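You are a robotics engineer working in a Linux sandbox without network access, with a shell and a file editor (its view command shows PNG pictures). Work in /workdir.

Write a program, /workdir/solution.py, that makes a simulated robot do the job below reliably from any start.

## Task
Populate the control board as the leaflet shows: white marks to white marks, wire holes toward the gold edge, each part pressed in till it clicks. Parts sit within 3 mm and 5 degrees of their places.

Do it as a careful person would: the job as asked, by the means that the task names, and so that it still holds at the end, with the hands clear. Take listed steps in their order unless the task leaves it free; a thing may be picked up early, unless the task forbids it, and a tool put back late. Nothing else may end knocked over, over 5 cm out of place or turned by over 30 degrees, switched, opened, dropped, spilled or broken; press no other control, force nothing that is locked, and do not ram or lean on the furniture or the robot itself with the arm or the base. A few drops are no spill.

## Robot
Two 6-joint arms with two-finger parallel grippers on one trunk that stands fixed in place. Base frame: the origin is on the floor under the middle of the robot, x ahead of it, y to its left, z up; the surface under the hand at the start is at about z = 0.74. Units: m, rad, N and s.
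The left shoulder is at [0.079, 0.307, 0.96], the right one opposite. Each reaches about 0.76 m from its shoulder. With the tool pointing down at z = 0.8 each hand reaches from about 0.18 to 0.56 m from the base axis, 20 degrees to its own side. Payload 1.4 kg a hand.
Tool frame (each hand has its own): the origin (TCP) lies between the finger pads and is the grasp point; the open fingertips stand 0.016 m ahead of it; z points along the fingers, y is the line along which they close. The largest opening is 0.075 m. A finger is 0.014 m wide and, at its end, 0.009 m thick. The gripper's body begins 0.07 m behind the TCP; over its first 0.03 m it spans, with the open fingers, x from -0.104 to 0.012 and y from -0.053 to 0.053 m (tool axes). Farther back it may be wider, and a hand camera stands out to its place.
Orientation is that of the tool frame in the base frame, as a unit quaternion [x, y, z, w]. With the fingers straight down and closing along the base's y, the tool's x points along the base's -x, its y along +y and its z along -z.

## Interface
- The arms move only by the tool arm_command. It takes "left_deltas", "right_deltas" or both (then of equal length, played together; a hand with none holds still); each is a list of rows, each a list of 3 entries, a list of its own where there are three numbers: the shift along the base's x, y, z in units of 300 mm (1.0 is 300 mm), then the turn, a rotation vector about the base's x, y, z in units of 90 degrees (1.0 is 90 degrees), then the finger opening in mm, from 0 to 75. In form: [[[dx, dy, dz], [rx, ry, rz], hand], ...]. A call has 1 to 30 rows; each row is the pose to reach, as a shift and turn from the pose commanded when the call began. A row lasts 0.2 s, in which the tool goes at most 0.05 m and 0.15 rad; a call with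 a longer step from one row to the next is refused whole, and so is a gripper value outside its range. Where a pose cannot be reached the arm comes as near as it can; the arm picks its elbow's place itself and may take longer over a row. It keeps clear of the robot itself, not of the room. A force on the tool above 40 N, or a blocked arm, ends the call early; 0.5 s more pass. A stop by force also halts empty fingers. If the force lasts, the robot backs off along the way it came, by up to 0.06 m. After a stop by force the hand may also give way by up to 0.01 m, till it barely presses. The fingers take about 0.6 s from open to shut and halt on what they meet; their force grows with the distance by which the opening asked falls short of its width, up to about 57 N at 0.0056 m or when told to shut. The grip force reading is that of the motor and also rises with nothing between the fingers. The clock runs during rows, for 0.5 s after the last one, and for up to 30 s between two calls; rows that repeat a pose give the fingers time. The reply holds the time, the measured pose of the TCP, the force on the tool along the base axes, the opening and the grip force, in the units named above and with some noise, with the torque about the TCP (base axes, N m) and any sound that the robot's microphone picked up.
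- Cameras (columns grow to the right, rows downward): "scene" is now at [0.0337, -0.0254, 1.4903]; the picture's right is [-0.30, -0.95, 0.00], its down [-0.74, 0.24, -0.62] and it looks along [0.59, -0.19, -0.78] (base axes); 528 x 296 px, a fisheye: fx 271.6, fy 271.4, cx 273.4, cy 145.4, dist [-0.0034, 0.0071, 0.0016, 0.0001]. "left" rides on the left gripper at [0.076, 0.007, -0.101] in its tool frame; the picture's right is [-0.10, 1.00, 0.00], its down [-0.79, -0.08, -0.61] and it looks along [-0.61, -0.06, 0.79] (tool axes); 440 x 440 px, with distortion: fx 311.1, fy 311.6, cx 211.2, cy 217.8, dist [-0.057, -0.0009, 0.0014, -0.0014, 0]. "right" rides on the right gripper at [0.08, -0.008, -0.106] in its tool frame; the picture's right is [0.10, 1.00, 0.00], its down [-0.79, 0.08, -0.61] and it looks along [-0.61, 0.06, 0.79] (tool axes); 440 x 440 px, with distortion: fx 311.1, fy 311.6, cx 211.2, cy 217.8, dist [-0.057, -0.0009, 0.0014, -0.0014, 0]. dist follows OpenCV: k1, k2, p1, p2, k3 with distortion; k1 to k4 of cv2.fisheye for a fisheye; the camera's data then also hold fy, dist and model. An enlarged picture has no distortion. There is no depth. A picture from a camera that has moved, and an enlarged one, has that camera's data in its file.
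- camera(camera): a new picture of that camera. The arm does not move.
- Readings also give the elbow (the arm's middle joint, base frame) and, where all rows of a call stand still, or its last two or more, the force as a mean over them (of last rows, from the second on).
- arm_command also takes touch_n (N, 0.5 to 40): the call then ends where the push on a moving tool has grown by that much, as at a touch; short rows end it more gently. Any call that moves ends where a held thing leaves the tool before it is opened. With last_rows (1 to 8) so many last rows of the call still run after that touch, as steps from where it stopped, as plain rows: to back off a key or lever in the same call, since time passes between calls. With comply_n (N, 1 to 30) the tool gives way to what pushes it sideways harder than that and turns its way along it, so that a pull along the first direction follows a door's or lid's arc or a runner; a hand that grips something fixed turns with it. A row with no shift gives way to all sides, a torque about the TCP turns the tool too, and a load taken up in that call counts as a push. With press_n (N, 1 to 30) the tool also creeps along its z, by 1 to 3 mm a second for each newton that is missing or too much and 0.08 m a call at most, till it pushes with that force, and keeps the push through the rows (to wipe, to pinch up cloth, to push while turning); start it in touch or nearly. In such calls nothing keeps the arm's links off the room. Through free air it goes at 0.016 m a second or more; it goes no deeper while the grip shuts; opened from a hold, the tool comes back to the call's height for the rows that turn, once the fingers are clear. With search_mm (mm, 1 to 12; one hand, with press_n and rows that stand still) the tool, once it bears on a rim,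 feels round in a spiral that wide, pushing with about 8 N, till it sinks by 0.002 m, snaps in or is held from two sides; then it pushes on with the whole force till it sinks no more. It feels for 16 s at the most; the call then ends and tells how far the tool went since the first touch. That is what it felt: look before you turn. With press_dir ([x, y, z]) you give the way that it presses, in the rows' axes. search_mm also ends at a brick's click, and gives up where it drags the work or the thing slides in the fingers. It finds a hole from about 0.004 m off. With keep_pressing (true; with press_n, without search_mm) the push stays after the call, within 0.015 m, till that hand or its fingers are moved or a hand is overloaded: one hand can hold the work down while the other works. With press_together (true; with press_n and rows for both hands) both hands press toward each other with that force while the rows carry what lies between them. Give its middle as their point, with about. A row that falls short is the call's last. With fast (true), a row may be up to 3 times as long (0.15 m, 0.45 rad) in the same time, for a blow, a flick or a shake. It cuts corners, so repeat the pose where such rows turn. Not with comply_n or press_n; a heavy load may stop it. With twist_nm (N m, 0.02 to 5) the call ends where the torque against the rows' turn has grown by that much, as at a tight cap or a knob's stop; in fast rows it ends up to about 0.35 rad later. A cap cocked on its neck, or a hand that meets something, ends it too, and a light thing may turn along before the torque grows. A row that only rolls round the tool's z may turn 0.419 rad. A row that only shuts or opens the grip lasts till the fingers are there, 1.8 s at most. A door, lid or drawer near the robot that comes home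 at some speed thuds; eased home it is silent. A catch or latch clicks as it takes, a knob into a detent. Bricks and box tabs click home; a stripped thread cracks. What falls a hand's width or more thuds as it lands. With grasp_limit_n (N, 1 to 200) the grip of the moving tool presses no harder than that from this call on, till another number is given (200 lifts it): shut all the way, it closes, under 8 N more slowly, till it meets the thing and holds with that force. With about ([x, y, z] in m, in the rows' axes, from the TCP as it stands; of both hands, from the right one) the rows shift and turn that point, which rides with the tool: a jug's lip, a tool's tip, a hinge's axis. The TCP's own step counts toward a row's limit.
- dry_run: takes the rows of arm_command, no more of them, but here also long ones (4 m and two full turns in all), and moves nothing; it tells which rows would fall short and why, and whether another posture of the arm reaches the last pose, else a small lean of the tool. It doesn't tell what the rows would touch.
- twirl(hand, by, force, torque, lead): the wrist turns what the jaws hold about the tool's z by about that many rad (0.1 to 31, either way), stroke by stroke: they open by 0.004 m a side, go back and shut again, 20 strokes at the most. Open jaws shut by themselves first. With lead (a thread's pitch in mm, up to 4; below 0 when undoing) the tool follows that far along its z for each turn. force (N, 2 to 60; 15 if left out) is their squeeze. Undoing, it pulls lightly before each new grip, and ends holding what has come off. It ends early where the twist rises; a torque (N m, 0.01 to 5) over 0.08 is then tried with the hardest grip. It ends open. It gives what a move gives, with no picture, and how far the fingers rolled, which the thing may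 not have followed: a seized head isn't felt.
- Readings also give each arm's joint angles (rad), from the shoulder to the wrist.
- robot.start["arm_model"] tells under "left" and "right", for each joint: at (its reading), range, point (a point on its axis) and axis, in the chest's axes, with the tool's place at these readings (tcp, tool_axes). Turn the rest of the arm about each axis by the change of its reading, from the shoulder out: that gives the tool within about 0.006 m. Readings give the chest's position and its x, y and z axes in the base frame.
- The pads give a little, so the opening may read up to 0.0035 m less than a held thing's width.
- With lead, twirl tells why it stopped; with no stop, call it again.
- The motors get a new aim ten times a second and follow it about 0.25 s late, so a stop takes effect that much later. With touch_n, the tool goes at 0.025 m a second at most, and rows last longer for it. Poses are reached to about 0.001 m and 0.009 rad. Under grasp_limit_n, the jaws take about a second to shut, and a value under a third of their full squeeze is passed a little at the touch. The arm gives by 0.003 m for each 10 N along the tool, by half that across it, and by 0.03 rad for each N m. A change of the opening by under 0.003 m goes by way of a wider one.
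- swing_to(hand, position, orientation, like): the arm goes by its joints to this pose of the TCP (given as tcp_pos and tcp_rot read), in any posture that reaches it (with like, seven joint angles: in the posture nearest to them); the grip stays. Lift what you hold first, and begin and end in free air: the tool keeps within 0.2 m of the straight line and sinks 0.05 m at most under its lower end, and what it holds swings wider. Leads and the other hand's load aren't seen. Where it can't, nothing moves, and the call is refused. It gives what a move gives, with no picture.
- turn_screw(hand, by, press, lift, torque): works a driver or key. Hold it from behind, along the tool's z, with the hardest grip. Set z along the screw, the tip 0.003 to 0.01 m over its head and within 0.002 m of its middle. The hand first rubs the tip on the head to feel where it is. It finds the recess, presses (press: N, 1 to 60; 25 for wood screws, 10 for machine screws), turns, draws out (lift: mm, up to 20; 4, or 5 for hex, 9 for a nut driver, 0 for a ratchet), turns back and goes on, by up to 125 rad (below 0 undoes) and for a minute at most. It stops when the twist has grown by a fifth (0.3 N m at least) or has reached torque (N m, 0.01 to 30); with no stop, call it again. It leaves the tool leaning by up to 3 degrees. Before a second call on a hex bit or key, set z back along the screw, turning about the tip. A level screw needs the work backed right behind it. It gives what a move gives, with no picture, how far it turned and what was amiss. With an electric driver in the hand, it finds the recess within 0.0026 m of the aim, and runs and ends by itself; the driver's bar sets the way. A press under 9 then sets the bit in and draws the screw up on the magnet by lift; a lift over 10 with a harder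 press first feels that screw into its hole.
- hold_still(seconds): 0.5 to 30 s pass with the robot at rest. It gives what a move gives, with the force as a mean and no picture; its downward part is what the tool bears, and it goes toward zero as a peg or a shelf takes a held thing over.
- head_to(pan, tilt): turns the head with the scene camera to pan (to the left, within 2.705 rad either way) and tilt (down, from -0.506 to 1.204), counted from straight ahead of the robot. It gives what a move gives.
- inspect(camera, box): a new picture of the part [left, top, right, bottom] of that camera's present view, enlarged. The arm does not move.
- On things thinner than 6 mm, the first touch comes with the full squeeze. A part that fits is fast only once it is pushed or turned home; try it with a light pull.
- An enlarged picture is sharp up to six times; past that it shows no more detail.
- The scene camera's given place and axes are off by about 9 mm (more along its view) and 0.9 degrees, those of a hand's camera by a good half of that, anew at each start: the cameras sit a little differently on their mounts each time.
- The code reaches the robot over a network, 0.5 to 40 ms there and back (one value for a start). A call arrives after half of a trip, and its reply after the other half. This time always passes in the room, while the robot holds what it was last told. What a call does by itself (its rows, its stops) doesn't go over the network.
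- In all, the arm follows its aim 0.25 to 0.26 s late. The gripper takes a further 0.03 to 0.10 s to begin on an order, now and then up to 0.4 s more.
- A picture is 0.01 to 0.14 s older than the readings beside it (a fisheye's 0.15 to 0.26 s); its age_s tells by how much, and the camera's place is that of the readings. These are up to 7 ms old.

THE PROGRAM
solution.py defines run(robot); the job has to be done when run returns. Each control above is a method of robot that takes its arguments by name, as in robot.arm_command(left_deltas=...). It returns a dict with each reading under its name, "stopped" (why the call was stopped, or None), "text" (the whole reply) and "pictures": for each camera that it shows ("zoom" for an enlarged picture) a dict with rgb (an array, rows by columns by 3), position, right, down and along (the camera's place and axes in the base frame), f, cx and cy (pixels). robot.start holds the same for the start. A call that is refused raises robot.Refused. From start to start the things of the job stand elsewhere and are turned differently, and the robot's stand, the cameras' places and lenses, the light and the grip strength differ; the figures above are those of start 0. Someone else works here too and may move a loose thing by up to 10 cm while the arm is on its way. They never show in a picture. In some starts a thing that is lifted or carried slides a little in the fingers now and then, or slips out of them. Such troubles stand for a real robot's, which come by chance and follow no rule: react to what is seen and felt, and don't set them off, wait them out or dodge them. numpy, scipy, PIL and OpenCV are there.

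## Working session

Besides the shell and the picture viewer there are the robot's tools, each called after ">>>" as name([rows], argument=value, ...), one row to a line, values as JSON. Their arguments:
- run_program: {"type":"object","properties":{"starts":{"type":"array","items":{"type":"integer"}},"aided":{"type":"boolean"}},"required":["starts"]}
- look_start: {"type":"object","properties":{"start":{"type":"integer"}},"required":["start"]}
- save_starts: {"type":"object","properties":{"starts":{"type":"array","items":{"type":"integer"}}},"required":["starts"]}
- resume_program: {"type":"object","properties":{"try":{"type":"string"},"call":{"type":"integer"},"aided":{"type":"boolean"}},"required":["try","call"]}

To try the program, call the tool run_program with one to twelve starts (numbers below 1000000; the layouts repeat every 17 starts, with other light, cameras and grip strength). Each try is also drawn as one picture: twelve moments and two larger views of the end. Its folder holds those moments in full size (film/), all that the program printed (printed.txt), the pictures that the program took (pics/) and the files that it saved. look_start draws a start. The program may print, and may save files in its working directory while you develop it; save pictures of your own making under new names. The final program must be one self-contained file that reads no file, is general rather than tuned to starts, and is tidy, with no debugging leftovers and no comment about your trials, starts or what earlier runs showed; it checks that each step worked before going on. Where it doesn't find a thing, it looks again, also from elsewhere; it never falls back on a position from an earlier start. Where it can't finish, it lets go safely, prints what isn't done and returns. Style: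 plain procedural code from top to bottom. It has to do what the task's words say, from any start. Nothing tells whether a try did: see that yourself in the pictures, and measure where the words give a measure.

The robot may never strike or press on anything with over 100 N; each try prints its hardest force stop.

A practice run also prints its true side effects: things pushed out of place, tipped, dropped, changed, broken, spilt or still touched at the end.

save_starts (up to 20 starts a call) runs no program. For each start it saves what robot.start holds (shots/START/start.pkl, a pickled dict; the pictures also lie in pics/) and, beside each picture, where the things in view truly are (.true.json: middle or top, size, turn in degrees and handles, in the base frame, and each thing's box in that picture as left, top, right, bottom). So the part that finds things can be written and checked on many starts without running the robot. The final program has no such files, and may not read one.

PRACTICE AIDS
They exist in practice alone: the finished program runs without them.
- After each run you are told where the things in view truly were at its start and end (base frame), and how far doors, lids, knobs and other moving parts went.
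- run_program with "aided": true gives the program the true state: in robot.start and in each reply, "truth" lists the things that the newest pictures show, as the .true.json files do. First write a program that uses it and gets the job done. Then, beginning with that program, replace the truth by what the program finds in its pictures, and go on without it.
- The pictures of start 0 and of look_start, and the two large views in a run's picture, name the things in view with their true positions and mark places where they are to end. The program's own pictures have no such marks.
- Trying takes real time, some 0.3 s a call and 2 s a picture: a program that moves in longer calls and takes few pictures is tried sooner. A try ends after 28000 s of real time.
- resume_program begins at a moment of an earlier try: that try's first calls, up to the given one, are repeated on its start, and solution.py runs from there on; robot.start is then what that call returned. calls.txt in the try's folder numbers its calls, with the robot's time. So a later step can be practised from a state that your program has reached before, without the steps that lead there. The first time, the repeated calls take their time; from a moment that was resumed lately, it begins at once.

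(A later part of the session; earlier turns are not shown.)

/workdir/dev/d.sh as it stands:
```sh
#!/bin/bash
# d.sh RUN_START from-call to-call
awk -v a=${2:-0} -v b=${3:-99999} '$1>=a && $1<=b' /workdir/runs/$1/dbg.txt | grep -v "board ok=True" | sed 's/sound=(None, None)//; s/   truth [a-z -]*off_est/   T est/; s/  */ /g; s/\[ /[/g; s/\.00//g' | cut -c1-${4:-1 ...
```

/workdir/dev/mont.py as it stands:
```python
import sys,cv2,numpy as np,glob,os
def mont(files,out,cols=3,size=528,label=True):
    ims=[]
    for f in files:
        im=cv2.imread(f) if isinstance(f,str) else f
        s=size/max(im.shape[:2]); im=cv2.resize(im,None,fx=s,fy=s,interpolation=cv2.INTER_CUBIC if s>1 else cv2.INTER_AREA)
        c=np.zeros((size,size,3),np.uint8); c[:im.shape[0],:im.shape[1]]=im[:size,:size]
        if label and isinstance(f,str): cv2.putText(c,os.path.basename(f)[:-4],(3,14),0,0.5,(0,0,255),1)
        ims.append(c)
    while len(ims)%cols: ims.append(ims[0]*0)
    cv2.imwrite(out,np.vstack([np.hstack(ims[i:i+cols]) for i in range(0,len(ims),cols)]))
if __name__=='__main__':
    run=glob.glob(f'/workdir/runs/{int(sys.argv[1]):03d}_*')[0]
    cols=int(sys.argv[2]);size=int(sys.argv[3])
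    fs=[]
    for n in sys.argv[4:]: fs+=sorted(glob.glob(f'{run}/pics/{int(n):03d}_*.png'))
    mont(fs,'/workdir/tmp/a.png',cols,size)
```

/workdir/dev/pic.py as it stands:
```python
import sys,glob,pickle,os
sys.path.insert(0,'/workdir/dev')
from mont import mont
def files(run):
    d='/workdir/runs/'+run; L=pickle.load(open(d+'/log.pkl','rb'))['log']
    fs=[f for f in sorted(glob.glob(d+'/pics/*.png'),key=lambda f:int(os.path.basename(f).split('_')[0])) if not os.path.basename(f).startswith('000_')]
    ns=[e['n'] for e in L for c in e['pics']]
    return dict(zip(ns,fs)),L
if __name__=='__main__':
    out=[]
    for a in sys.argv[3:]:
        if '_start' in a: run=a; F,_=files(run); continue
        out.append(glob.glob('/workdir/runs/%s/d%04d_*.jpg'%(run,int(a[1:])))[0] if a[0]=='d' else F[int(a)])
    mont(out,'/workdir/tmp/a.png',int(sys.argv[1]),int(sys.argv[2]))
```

```bash
cd /workdir && dev/d.sh 031_start7 500 545 140; python3 dev/pic.py 4 400 031_start7 $(ls runs/031_start7/d05[0-3]*.jpg | sed 's/.*\/d0*\([0-9]*\)_.*/d\1/' | head -4)
```

```text
500 choice left cost=0.08 tilt=-10.03 width=28 at=[47.2 196.4 -1.3]
503 seen black relay score=0.95 shift=[4.9 0.5 -5. ] yaw=-1.32
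505 down miss=[3.5 6.5 -4.4 -2.7 -0.5 -1. ] height=13.50 spare=10
506 down again miss=[-2. -2.3 5.2 1.8 0.3 0.2]
507 shut gap=26.70 width=28
511 grasp score=0.73 change=[1.2 37.3 -1.8 -1.3 0.2 0.1]
512 T est=[-1. -0.3 6.5] off_goal=[-2. 1. 16.8] yaw=-90 tilt=179
515 entered miss=[2.2 0.1 5.6] tilt=-12.14
520 entered miss=[0.3 -0.3 2.6] tilt=-12.14
521 T est=[-1.3 0.3 6.1] off_goal=[-1. 0. 8.8] yaw=-90 tilt=178
522 pressed force=5 miss=[2.9 7.2 1.3 -1.5 0.3 -2.7] felt=[-2.1 2.4 4.3]
523 pressed force=12 miss=[1.7 11.2 1.8 -2.3 0.7 -4.6] felt=[0.1 0.3 11.3]
524 pressed force=19 miss=[-0.5 11.3 1.5 -2.4 0.4 -5.7] felt=[1.4 -0.7 18.5]
525 eased miss=[-1.9 8.7 0.4 -1.8 -0.5 -0.4] felt=[0.4 -0.3 0. ]
528 wiggle travel=13.35
529 T est=[-1.8 -1.2 6.9] off_goal=[-2. -4. 10.8] yaw=-90 tilt=178
532 grasp score=0.71 change=[-3.3 2.6 0.2 -0. 0. 0. ]
533 T est=[-1.3 -0.2 6.2] off_goal=[-0. -5. 21.8] yaw=-90 tilt=178
535 entered miss=[-1.8 1.8 0.2] tilt=-12.29
536 T est=[-0.2 -0.8 8.5] off_goal=[-2. 1. 8.8] yaw=-90 tilt=178
537 pressed force=5 miss=[5.7 11.7 -4.9 -2.6 1.1 -3.8] felt=[-1.7 0.8 5.2]
538 pressed force=12 miss=[8.1 16. -6.9 -3.8 0.7 -6.1] felt=[0.8 0.4 12.5]
539 pressed force=19 miss=[6.3 17. -5.3 -4. 1.5 -7.8] felt=[0.3 -1.1 19. ]
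540 eased miss=[2.8 10. -6.3 -2.9 1. -2.3] felt=[1.8 -0.9 1.6]
543 wiggle travel=12.57
544 T est=[-0.5 -0.9 8.6] off_goal=[-4. 0. 6.8] yaw=-90 tilt=178
```

View /workdir/tmp/a.png

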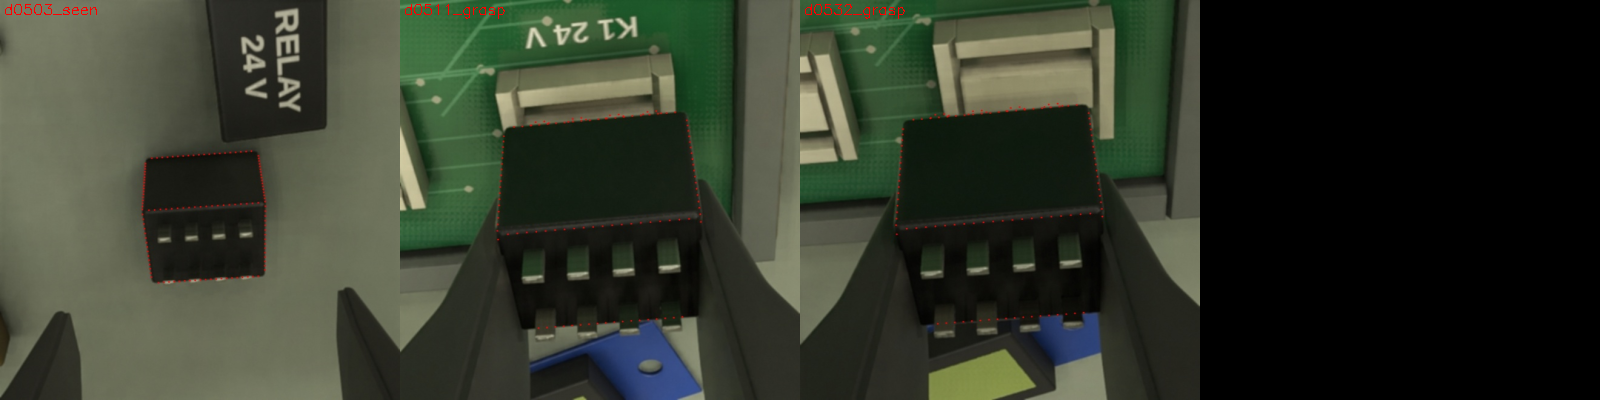

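```bash
cd /workdir && wc -l src/*.py dev/hook.py && cat mk.sh && cat dev/hook.py
```

```text
    65 src/00_head.py
    86 src/10_kin.py
   122 src/20_board.py
   141 src/22_solids.py
    80 src/24_shapes.py
    34 src/25_job.py
   120 src/26_find.py
   142 src/28_survey.py
   140 src/30_cal.py
   222 src/40_room.py
   229 src/50_plan.py
   245 src/60_pick.py
   181 src/70_seat.py
   119 src/80_run.py
    74 dev/hook.py
  2000 total
#!/bin/bash
# usage: mk.sh file...  -> solution.py = src + given dev files + hook
cd /workdir; cat src/*.py "$@" dev/hook.py > solution.py; python3 -c "import ast;ast.parse(open('solution.py').read())"

# ======== development logging (not part of the final program)
import pickle, time, os, traceback
LOG = []
T0, LIMIT = time.time(), 3000
_call = call
def call(name, **k):
    t = time.time()
    if t - T0 > LIMIT: raise RuntimeError("dev time limit")
    r = _call(name, **k)
    e = {a: b for a, b in r.items() if a != "pictures"}
    e["pics"] = {c: {a: b for a, b in p.items() if a != "rgb"} for c, p in r.get("pictures", {}).items()}
    e.update(name=name, args=k, real=time.time() - t, n=len(LOG) + 1, tag=S.get("tag"), scene=S["scene"],
             arms={h: {a: (b.copy() if hasattr(b, "copy") else b) for a, b in S[h].items() if a != "views"} for h in SIDE if h in S})
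    LOG.append(e)
    if e.get("heard") or e.get("stopped") or "out of reach" in e.get("text", ""): dbg("      !", e.get("heard"), e.get("stopped"), [l for l in e["text"].split("\n") if "out of reach" in l])
    if len(LOG) % 100 == 0: pickle.dump({"log": LOG}, open("log.pkl", "wb"))
    return r
def note(**k):
    LOG[-1].setdefault("note", {}).update(k)
def snapshot():
    return pickle.dumps({k: v for k, v in S.items() if k not in ("robot", "now")})
_run = run
def run(robot):
    np.set_printoptions(precision=2, suppress=True, linewidth=200)
    try:
        _run(robot)
    except Exception:
        print(traceback.format_exc()[-250:]); dbg("CRASH", traceback.format_exc().replace("\n", " | "))
    finally:
        pickle.dump({"start": {a: b for a, b in robot.start.items() if a != "pictures"}, "log": LOG, "S": snapshot()}, open("log.pkl", "wb"))
SHOTS = []
def dbg(tag, *a, draw=None, **k):
    def f(v): return "%.2f" % v if isinstance(v, (float, np.floating)) else str(np.round(v, 1)) if isinstance(v, np.ndarray) else str(v)
    line = " ".join([str(len(LOG)), tag, *map(str, a), *(n + "=" + f(v) for n, v in k.items())])
    if draw is not None:
        view, name, T = draw
        im = cv2.resize(np.ascontiguousarray(view["rgb"][..., ::-1]), None, fx=1.5, fy=1.5)
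        for p in project(view, outline(view, SHAPES[name], T)[0]): cv2.circle(im, tuple(np.int32(((p + 0.5) * 1.5 - 0.5) * 16).tolist()), 12, (0, 0, 255), -1, cv2.LINE_AA, 4)
        cv2.imwrite("d%04d_%s.jpg" % (len(LOG), tag), im)
    open("dbg.txt", "a").write(line + "\n")
def sounds():
    return S["now"].get("heard"), S["now"]["stopped"]
def truth_check(hand, goal, name=None):
    if "truth" not in S["robot"].start: return
    est = goal if name else held_pose(hand); name = name or S[hand]["held"]["name"]
    call("camera", camera=hand); tr = LOG[-1].get("truth", [])
    B = np.r_[np.round((-S["base"][:2, 3] - [0.34, 0.02]) / 0.05) * 0.05 + [0.34, 0.02], 0.756]; m = apply(est, SHAPES[name]["middle"])
    t = min(tr, key=lambda t: norm(np.array(t["centre"]) - B - m), default=None)
    if t: dbg("   truth", t["name"], off_est=(np.array(t["centre"]) - B - m) * 1e3, off_goal=(np.array(t["centre"]) - B - apply(goal, SHAPES[name]["middle"])) * 1e3, yaw=t.get("yaw"), tilt=t.get("tilt"))
def fallen_truth(name, T):
    if "truth" not in S["robot"].start: return
    B = np.r_[np.round((-S["base"][:2, 3] - [0.34, 0.02]) / 0.05) * 0.05 + [0.34, 0.02], 0.756]; m = apply(T, SHAPES[name]["middle"])
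    t = min(LOG[-1].get("truth", []), key=lambda t: norm(np.array(t["centre"]) - B - m), default=None)
    if t: dbg("   truth", t["name"], off_est=(np.array(t["centre"]) - B - m) * 1e3, yaw=t.get("yaw"), tilt=t.get("tilt"), est_tilt=np.degrees(np.arccos(T[2, 2])))
DROPPED = {}
def trouble(hand, name, goal):
    if "rng" not in DROPPED:
        DROPPED["rng"] = np.random.default_rng(int(1e4 * sum(abs(x) for x in S["robot"].start["left_tcp_pos"])) + SEED)
    key, rng = tuple(np.round(goal[:2, 3], 3)), DROPPED["rng"]
    if key in DROPPED or not holds(hand) or seating_pose(hand, goal) is None: return
    DROPPED[key] = 1
    if rng.random() > DROP: return
    T = seating_pose(hand, goal) @ S[hand]["held"]["grasp"]
    for _ in range(30):
        U = pose(np.r_[np.clip(goal[:2, 3] + rng.normal(0, 0.03, 2), [-0.08, -0.12], [0.08, 0.12]) - goal[:2, 3], rng.uniform(0.015, 0.045)]) @ T
        if room(hand, U) > 0.05 and path_clearance(hand, [joints_for(hand, U)] * 1 + [joints_for(hand, raised(U, 0.01))]) > 0.008: break
    else: return
    travel(hand, U)
    dbg("DROP", at=apply(held_pose(hand), SHAPES[name]["middle"]) * 1e3)
    set_fingers(hand, 1000 * S[hand]["held"]["width"] + 8); call("hold_still", seconds=0.5)
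DROP, SEED = 0.3, 0
def skip(name): return kind(name) in SKIP
SKIP = []
```

```bash
cd /workdir && cat src/00_head.py src/25_job.py src/26_find.py src/28_survey.py
```

```text
"""Populate the control board in the order of its leaflet.

All places are given in the board's frame: the origin is the middle of the board's top face, z points up and
the gold edge lies toward -x. Lengths are in m, unless a table says mm.
"""
import functools
import itertools

import cv2
import numpy as np
from scipy.spatial import ConvexHull, cKDTree
from scipy.spatial.transform import Rotation

S = {}  # all that is known about the robot and the bench
SIDE = {"left": 1, "right": -1}
OTHER = {"left": "right", "right": "left"}
TABLE = -0.016
X, Y, Z = np.eye(3)


# ---------------------------------------------------------------- poses (4 x 4 matrices)

def rot(v):
    return cv2.Rodrigues(np.asarray(v, float))[0]


def rotvec(R):
    return Rotation.from_matrix(R).as_rotvec()


def pose(p=(0, 0, 0), R=np.eye(3)):
    T = np.eye(4)
    T[:3, :3], T[:3, 3] = R, p
    return T


def turn(axis, degrees):
    return pose(R=rot(np.radians(degrees) * axis))


def inv(T):
    return pose(-T[:3, :3].T @ T[:3, 3], T[:3, :3].T)


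def apply(T, points):
    return np.asarray(points) @ T[:3, :3].T + T[:3, 3]


def nudge(T, d):
    """T turned about its own origin by d[:3] and shifted by d[3:]."""
    return pose(T[:3, 3] + d[3:], rot(d[:3]) @ T[:3, :3])


def gap(A, B):
    """The nudge that takes A to B."""
    return np.r_[rotvec(B[:3, :3] @ A[:3, :3].T), B[:3, 3] - A[:3, 3]]


def raised(T, height):
    return pose([0, 0, height]) @ T


def norm(v):
    return np.linalg.norm(v, axis=-1)



def at(x, y, z):
    return pose(np.array([x, y, z]) / 1000)


SOCKETS = {"U1": ("U1", at(0, 68, 0)), "U2": ("U2", at(0, -22, 0)),
           "C1": ("C", at(-52, 88, 0)), "C2": ("C", at(-52, 24, 0)), "C3": ("C", at(-52, -40, 0)),
           "K1": ("K", at(58, 100, 0)), "K2": ("K", at(58, 54, 0)), "K3": ("K", at(58, 8, 0)), "K4": ("K", at(58, -38, 0)),
           "10 A": ("F", at(-12, -99, 0)), "20 A": ("F", at(-39, -99, 0)), "3 A": ("F", at(-66, -99, 0)),
           "J4": ("J4", at(26, -96, 0)), "J6": ("J6", at(66, -96, 0)),
           "left pin": ("pin", at(0, 110, 0)), "right pin": ("pin", at(0, 26, 0))}

# The leaflet's steps: the part, its socket, and its pose in that socket.
LYING = at(0, 23, 11) @ turn(X, 90)
JOB = [("long chip", "U1", at(0, 0, 0.5)), ("short chip", "U2", at(0, 0, 0.5)),
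       ("capacitor", "C1", LYING), ("capacitor", "C2", LYING), ("capacitor", "C3", LYING),
       ("black relay", "K1", at(0, 0, 1.5)), ("orange relay", "K2", at(0, 0, 1.5)),
       ("orange relay", "K3", at(0, 0, 1.5)), ("black relay", "K4", at(0, 0, 1.5)),
       ("red fuse", "10 A", at(0, 0, 1)), ("yellow fuse", "20 A", at(0, 0, 1)), ("purple fuse", "3 A", at(0, 0, 1)),
       ("grey plug", "J4", at(0, 0, 0.5)), ("green plug", "J6", at(0, 0, 0.5)),
       ("spacer", "left pin", at(0, 0, 0)), ("spacer", "right pin", at(0, 0, 0)),
       ("display", "right pin", at(0, 42, 21.8))]

# The faces that each kind of part can rest on (see resting), the usual one first.
RESTS = {"chip": (0, 5, 1, 2), "capacitor": (0, 3, 5), "relay": (0, 1, 3, 5), "fuse": (1, 3, 5),
         "plug": (0, 1, 2, 3, 4, 5), "spacer": (0, 3), "display": (0, 5)}
# The least turn about its z (degrees) after which a part looks the same.
SYMMETRY = {"relay": 180, "fuse": 180, "display": 180, "capacitor": 1, "spacer": 1}
ROUND = ("capacitor", "spacer")


def kind(name):
    return name.split()[-1]


# ---------------------------------------------------------------- finding a part in a picture

# Each paint's limits of lightness, of red against green and of blue against both: logarithms, with the table at 0.
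PAINTS = {"black": ((-3, -0.62), (-0.5, 0.1), (-0.2, 0.15)), "white": ((-0.45, 1), (0.02, 0.09), (-0.02, 0.14)),
          "grey": ((-0.8, 0.3), (0, 0.05), (0.02, 0.09)), "metal": ((-0.6, 1), (-0.08, 0.1), (-0.1, 0.15)),
          "orange": ((-1.3, 0.3), (0.38, 0.72), (-1.4, -0.45)), "red": ((-1.4, 0.2), (0.55, 1.4), (-0.7, -0.15)),
          "yellow": ((-1.1, 0.4), (0.05, 0.28), (-1.6, -0.55)), "purple": ((-1.3, 0.3), (0.2, 0.65), (0.25, 0.7)),
          "green": ((-1.3, 0.3), (-0.8, -0.3), (-0.2, 0.05)), "blue": ((-1.7, 0), (-0.5, -0.1), (0.4, 1.3)),
          "lime": ((-0.6, 0.3), (-0.12, 0), (-0.6, -0.3))}
LAYERS = {paint: 8 + i for i, paint in enumerate([*PAINTS, "mark"])}
GRAIN = 0.0006


def tones_of(rgb):
    """Lightness and two hues of each pixel."""
    return np.log(cv2.GaussianBlur(np.float32(rgb), (0, 0), 0.7) + 12) @ np.float32([[1, 3, -1.5], [1, -3, -1.5], [1, 0, 3]]) / 3


def table_tones(rgb):
    """The table's tones, in a picture that shows much of it."""
    plain = tones_of(rgb)[::3, ::3].reshape(-1, 3)
    middle, width = np.array([5, -0.04, -0.16]), np.array([1, 0.12, 0.2])
    for shrink in (1, 0.6, 0.3):
        near = (abs(plain - middle) < shrink * width).all(1)
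        middle = np.median(plain[near], 0) if near.sum() > 30 else middle
    return np.float32(middle)


def painted(tones, paint):
    """How well (0 to 1) each pixel agrees with the paint."""
    low, high = np.float32(PAINTS[paint]).T
    beyond = tones - np.minimum(np.maximum(tones, low), high)
    return np.exp(beyond * beyond @ np.float32(-0.5 / np.array([0.12, 0.03, 0.04]) ** 2))


def cut_out(view, point, radius):
    """The view round a point at a fixed scale, with a stack of maps: edges in eight directions, paints, bright marks."""
    depth = apply(inv(view["T"]), point)[2]
    k, size = depth / view["f"] / GRAIN, 2 * int(radius / GRAIN)
    shift = size / 2 - k * project(view, point)
    sharp = cv2.GaussianBlur(view["rgb"], (0, 0), max(0.1, 0.4 / k - 0.3))
    rgb = cv2.warpAffine(sharp, np.c_[k * np.eye(2), shift], (size, size), borderMode=cv2.BORDER_REPLICATE)
    patch = {"rgb": rgb, "f": k * view["f"], "c": k * view["c"] + shift, "T": view["T"]}
    dx, dy = (cv2.Sobel(softened(patch, 1), -1, *order, scale=0.25) for order in ((1, 0), (0, 1)))
    power = [(dx * np.cos(a) + dy * np.sin(a)) ** 2 @ np.ones(3, np.float32) for a in np.float32(np.arange(8) * np.pi / 8)]
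    maps = [cv2.dilate(np.maximum(power[i] - power[i - 4], 0) / (power[i] + 30), np.ones((3, 3))) for i in range(8)]
    tones = tones_of(rgb) - (view["table"] if "table" in view else table_tones(rgb))
    marks = np.minimum(cv2.morphologyEx(tones[..., 0], cv2.MORPH_TOPHAT, np.ones((17, 17))) / 0.6, 1)
    patch["maps"] = np.array([*(cv2.GaussianBlur(edge, (0, 0), 0.8) for edge in maps), *(painted(tones, paint) for paint in PAINTS), marks])
    return patch


def main_paint(body):
    if "main" not in body:
        paints, counts = np.unique(body["paints"][body["paints"] != "any"], return_counts=True)
        body["main"] = paints[counts.argmax()]
    return body["main"]


def likeness(patch, body, T, shifts):
    """How well (up to 1) the patch shows the body at T, for each of some shifts in pixels."""
    points, normals, _ = outline(patch, body, T, 160)
    ray = apply(inv(T), patch["T"][:3, 3]) - body["middle"]
    seen = np.flatnonzero((body["faces"][:, 1] @ ray > 0.2 * norm(ray)) & (body["paints"] != "any"))
    seen = seen[::1 + len(seen) // 200]
    seen = seen[in_sight(patch, body, T, apply(T, body["faces"][seen, 0]))]
    if len(points) < 12 or len(seen) < 6:
        return np.zeros(len(shifts))
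    layers = np.round(np.arctan2(normals[:, 1], normals[:, 0]) * 8 / np.pi) % 8
    terms = [(project(patch, points), layers, np.full(len(points), 0.5 / len(points)))]
    paints, which, counts = np.unique(body["paints"][seen], return_inverse=True, return_counts=True)
    layers = np.array([LAYERS[paint] for paint in paints])
    shares = counts ** body["by area"]
    weights = 0.5 * shares / shares.sum() / counts
    terms.append((project(patch, apply(T, body["faces"][seen, 0])), layers[which], weights[which]))
    if main_paint(body) not in ("white", "grey"):
        rim = cv2.convexHull(np.float32(project(patch, apply(T, body["corners"]))))[:, 0]
        turns = np.linspace(0, 1, 32, endpoint=False)
        lengths = np.cumsum(norm(rim - np.roll(rim, 1, 0)))
        rim = np.stack([np.interp(turns, lengths / lengths[-1], column, period=1) for column in rim.T], 1)
        outward = (np.roll(rim, -1, 0) - np.roll(rim, 1, 0))[:, ::-1] * [1, -1]
        terms.append((rim + 5 * outward / norm(outward)[:, None], np.full(32, LAYERS[main_paint(body)]), np.full(32, -0.3 / 32)))
    (pixels, layers, weights), size = map(np.concatenate, zip(*terms)), len(patch["rgb"])
    index = np.int32(np.round(pixels) @ [1, size] + layers * size * size)
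    return np.float32(weights) @ patch["maps"].take(index[:, None] + np.int32(shifts @ [1, size]), mode="clip")


def resting(name, face):
    """The pose of a part that rests with one of six faces on z = 0, its middle over the origin."""
    R = turn(*[(X, 0), (Y, 90), (Y, -90), (X, 90), (X, -90), (X, 180)][face])
    corners = apply(R, SHAPES[name]["corners"])
    return pose(-np.r_[apply(R, SHAPES[name]["middle"])[:2], corners[:, 2].min()]) @ R


def locate(view, name, point, reach, poses, doubt):
    """Look for a part within reach of the line of sight to a point; poses gives its ways to lie, the height included.

    Gives the likeness (up to 1) and the pose of the best fit.
    """
    body = SHAPES[name]
    patch = cut_out(view, point, reach + body["radius"] + 0.008)
    steps = np.arange(-int(reach / GRAIN / 2), int(reach / GRAIN / 2) + 1) * 2
    shifts, middle, guesses = np.stack(np.meshgrid(steps, steps), -1).reshape(-1, 2), project(patch, point), []
    for T in poses:
        own = apply(T, body["middle"])
        scores = likeness(patch, body, pose(on_plane(patch, middle[None], own[2])[0] - own) @ T, shifts)
        guesses.append((scores.max(), pose(on_plane(patch, middle + shifts[[scores.argmax()]], own[2])[0] - own) @ T))
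    guesses.sort(key=lambda guess: -guess[0])
    if guesses[0][0] < 0.5:
        return guesses[0]
    tried, fits, patch["screens"] = [], [], view.get("screens", [])
    for score, T in guesses:
        if len(tried) < 3 + len(poses) // 150 and score > guesses[0][0] - 0.08 and all(norm(gap(T, other)[:3]) > 0.3 for other in tried):
            tried.append(T)
            T = fit_shape(patch, body, T, doubt, (2, 1))[0]
            T, _, edges = fit_shape(view, body, T, doubt, (2, 1) if view["f"] > 1.5 * patch["f"] else (1,))
            fits.append((0.7 * likeness(patch, body, T, np.zeros((1, 2), int))[0] + 0.3 * edges, T))
    return max(fits, key=lambda fit: fit[0])


# ---------------------------------------------------------------- surveying the bench

FLAT = np.diag([0.002, 0.002, 0.1, 0.003, 0.003, 0.0003]) ** 2
ASKEW = spread(0.2, 0.004)


def ways_to_lie(name, faces, floor):
    return [raised(turn(Z, yaw) @ resting(name, face), floor) for face in faces
            for yaw in np.arange(0, SYMMETRY.get(kind(name), 360) if face in (0, 5) else 360, 7.5)]


def screens(things):
    return [(SHAPES[thing["name"]], thing["T"], thing.get("margin", 0)) for thing in things]


def find_leaflet(view):
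    """The pose of the leaflet's stand, from the long edge at its foot where the picture turns brighter."""
    corner, step = np.array([0.42, 0.44]), 0.002
    top = np.log(top_view(view, corner, (0.28, 0.88), step, TABLE).mean(2, dtype=np.float32) + 12)
    lit = cv2.blur(top, (1, 3))
    rise = np.clip(np.roll(lit, 3, 0) - np.roll(lit, -5, 0), 0, 0.2) * (np.roll(top, -8, 0) > 3)
    best = []
    for degrees in range(-24, 25):
        slant = cv2.getRotationMatrix2D((220, 70), degrees, 1)
        line = cv2.blur(cv2.warpAffine(rise, slant, rise.shape[::-1]), (210, 3))[10:-10]
        _, strength, _, (u, v) = cv2.minMaxLoc(line)
        best.append((strength, -degrees, corner - step * (cv2.invertAffineTransform(slant) @ [u, v + 10, 1])[::-1]))
    strength, degrees, middle = max(best, key=lambda line: line[0])
    return pose(np.r_[middle, 0]) @ turn(Z, degrees) if strength > 0.08 else None


def stitched(views):
    """One wide view from enlarged pictures that a camera took without moving."""
    f = max(view["f"] for view in views)
    corners = np.array([(np.array([[0, 0], view["rgb"].shape[1::-1]]) - view["c"]) * f / view["f"] for view in views])
    centre, size = -corners.min((0, 1)), np.ptp(corners, axis=(0, 1)).astype(int).tolist()
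    total = 0
    for view in views:
        ramp = np.minimum(np.minimum(*np.ogrid[1:len(view["rgb"]) + 1, 1:len(view["rgb"]) + 1]), 40)
        weight = np.float32(np.minimum(ramp, ramp[::-1, ::-1]) ** 2)[..., None]
        k = f / view["f"]
        total = total + cv2.warpAffine(np.dstack([view["rgb"] * weight, weight]), np.c_[k * np.eye(2), centre - k * view["c"]], size)
    rgb = cv2.convertScaleAbs(total[..., :3] / (total[..., 3:] + 1e-6))
    return {"rgb": rgb, "f": f, "c": centre, "T": views[0]["T"], "shown": total[..., 3] > 20}


def spots_like(view, name, known):
    """The points of the table where something of this thing's colours lies, apart from the known things.

    If the view has an earlier one to compare with, only what has changed counts.
    """
    body, step = SHAPES[name], 2
    if "colours" not in view:
        small = cv2.blur(view["rgb"], (step, step))[::step, ::step]
        view["colours"] = tones_of(small) - (view["table"] if "table" in view else table_tones(small))
        rows, columns = np.indices(view["colours"].shape[:2]).reshape(2, -1)
        view["places"] = on_plane(view, step * np.c_[columns, rows], TABLE + 0.008).reshape(view["colours"].shape)
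    tones, places = view["colours"], view["places"]
    scale = np.median(norm(np.diff(places[len(places) // 2], axis=0)))
    free = (places[..., 0] > -0.145) & (places[..., 0] < 0.36) & (abs(places[..., 1] - 0.01) < 0.6)
    free = np.uint8(free & view["shown"][::step, ::step] if "shown" in view else free)
    for thing in known:
        for hull in SHAPES[thing["name"]]["hulls"] * (thing["name"] != name + " rack"):
            hull = apply(thing["T"], hull)
            if apply(inv(view["T"]), hull)[:, 2].min() > 0.02:
                cv2.fillConvexPoly(free, cv2.convexHull(np.int32(project(view, hull) / step + 0.5)), 0)
    free = cv2.erode(free, np.ones((5, 5)))
    closing = np.ones((2 * int(0.007 / scale) + 1,) * 2)
    if "earlier" in view:
        changed = norm((tones - view["earlier"]) * [1, 2, 2]) > 0.2
        free = cv2.morphologyEx(cv2.medianBlur(np.uint8(changed), 3) * free, cv2.MORPH_CLOSE, closing)
    elif main_paint(body) in ("white", "grey"):
        edgy = cv2.morphologyEx(tones[..., 0], cv2.MORPH_GRADIENT, np.ones((3, 3))) > 0.1
        free = cv2.morphologyEx(np.uint8(edgy) * free, cv2.MORPH_CLOSE, closing)
    paints = ("blue", "lime", "black") if name == "display" else (main_paint(body),)
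    widths = np.array([0.008, 0.04] if kind(name) == "rack" else [0.35 * body["radius"]] * 2) / scale
    mass = cv2.GaussianBlur(np.max([painted(tones, paint) for paint in paints], 0) * free, (0, 0), widths[1], sigmaY=widths[0])
    peaks = (mass == cv2.dilate(mass, np.ones((15, 15)))) & (mass > 0.18)
    return places[peaks][np.argsort(-mass[peaks])][:14]


def middle_of(thing):
    return apply(thing["T"], SHAPES[thing["name"]]["middle"])


def floor_under(point):
    """The height at which a part stands at this point: in the capacitors' rack it is a little over the table."""
    for thing in S["fixed"]:
        if thing["name"] == "capacitor rack" and (abs(apply(inv(thing["T"]), point)[:2]) < [0.025, 0.075]).all():
            return TABLE + 0.004
    return TABLE


def grounded(view, name, T):
    """The pose T moved along the line of sight to the lowest place where the part isn't inside something known."""
    middle, points = apply(T, SHAPES[name]["middle"]), apply(T, SHAPES[name]["faces"][:, 0])
    points -= 0.003 * (points - middle) * [1, 1, 0] / norm(points - middle)[:, None]
    ray = view["T"][:3, 3] - middle
    shifts = np.arange(-0.04, 0.06, 0.0004)[:, None] * ray / ray[2]
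    moved = points + shifts[:, None]
    return pose(shifts[((moved[..., 2] < height_under(moved, 0) - 0.0004).mean(1) < 0.015).argmax()]) @ T


def locate_fallen(view, name, point):
    """Look for a part that may lie aslant, or on top of other things; gives the likeness and the pose."""
    leans = [np.eye(4)] + [turn(axis, degrees) for axis in (X, Y) for degrees in (-25, 25)]
    poses = [lean @ T for T in ways_to_lie(name, RESTS[kind(name)], 0.002) for lean in leans]
    score, T = locate(view, name, point, 0.018, poses, ASKEW)
    return score, grounded(view, name, T)


def survey(view, names):
    """Find things of these names, as many of each as are listed, and as far as the view shows them."""
    found, names, hands = [], list(names), view.get("fingers", [])
    view["screens"] = screens(S["fixed"] + hands)
    for usual, enough in ((True, 0.8), (False, 0.6)):
        fits, loose = [], S["loose"] + found + hands
        for name in set(names):
            for point in spots_like(view, name, S["fixed"] + loose):
                if kind(name) == "rack":
                    fits.append((*locate(view, name, point, 0.03, [np.eye(4)], FLAT), name, False))
                    continue
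                floor, faces = floor_under(point) if name == "capacitor" else TABLE, RESTS[kind(name)]
                for tried, handicap in ((faces[:1], 0), (faces[1:], 0.12))[:2 - usual]:
                    score, T = locate(view, name, point, 0.018, ways_to_lie(name, tried, floor), FLAT)
                    fits.append((score - handicap, T, name, False))
            if not usual and "heights" in S:
                seated = [thing for thing in S["fixed"] if kind(thing["name"]) in RESTS]
                compared = dict(view, earlier=S["first colours"]) if "shown" in view else view
                for point in spots_like(compared, name, seated + loose)[:6]:
                    score, T = locate_fallen(view, name, point)
                    dbg("   fallen", name, score=score, at=apply(T, SHAPES[name]["middle"]) * 1e3)
                    fits.append((score - 0.05, T, name, True))
        for score, T, name, fallen in sorted(fits, key=lambda fit: -fit[0]):
            thing = {"name": name, "T": T, "score": score, "fallen": fallen}
            apart = all(norm(middle_of(thing) - middle_of(other)) > 0.014 for other in found)
            if score > enough - 0.15 * fallen and name in names and apart:
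                found.append(thing)
                names.remove(name)
    return found
```

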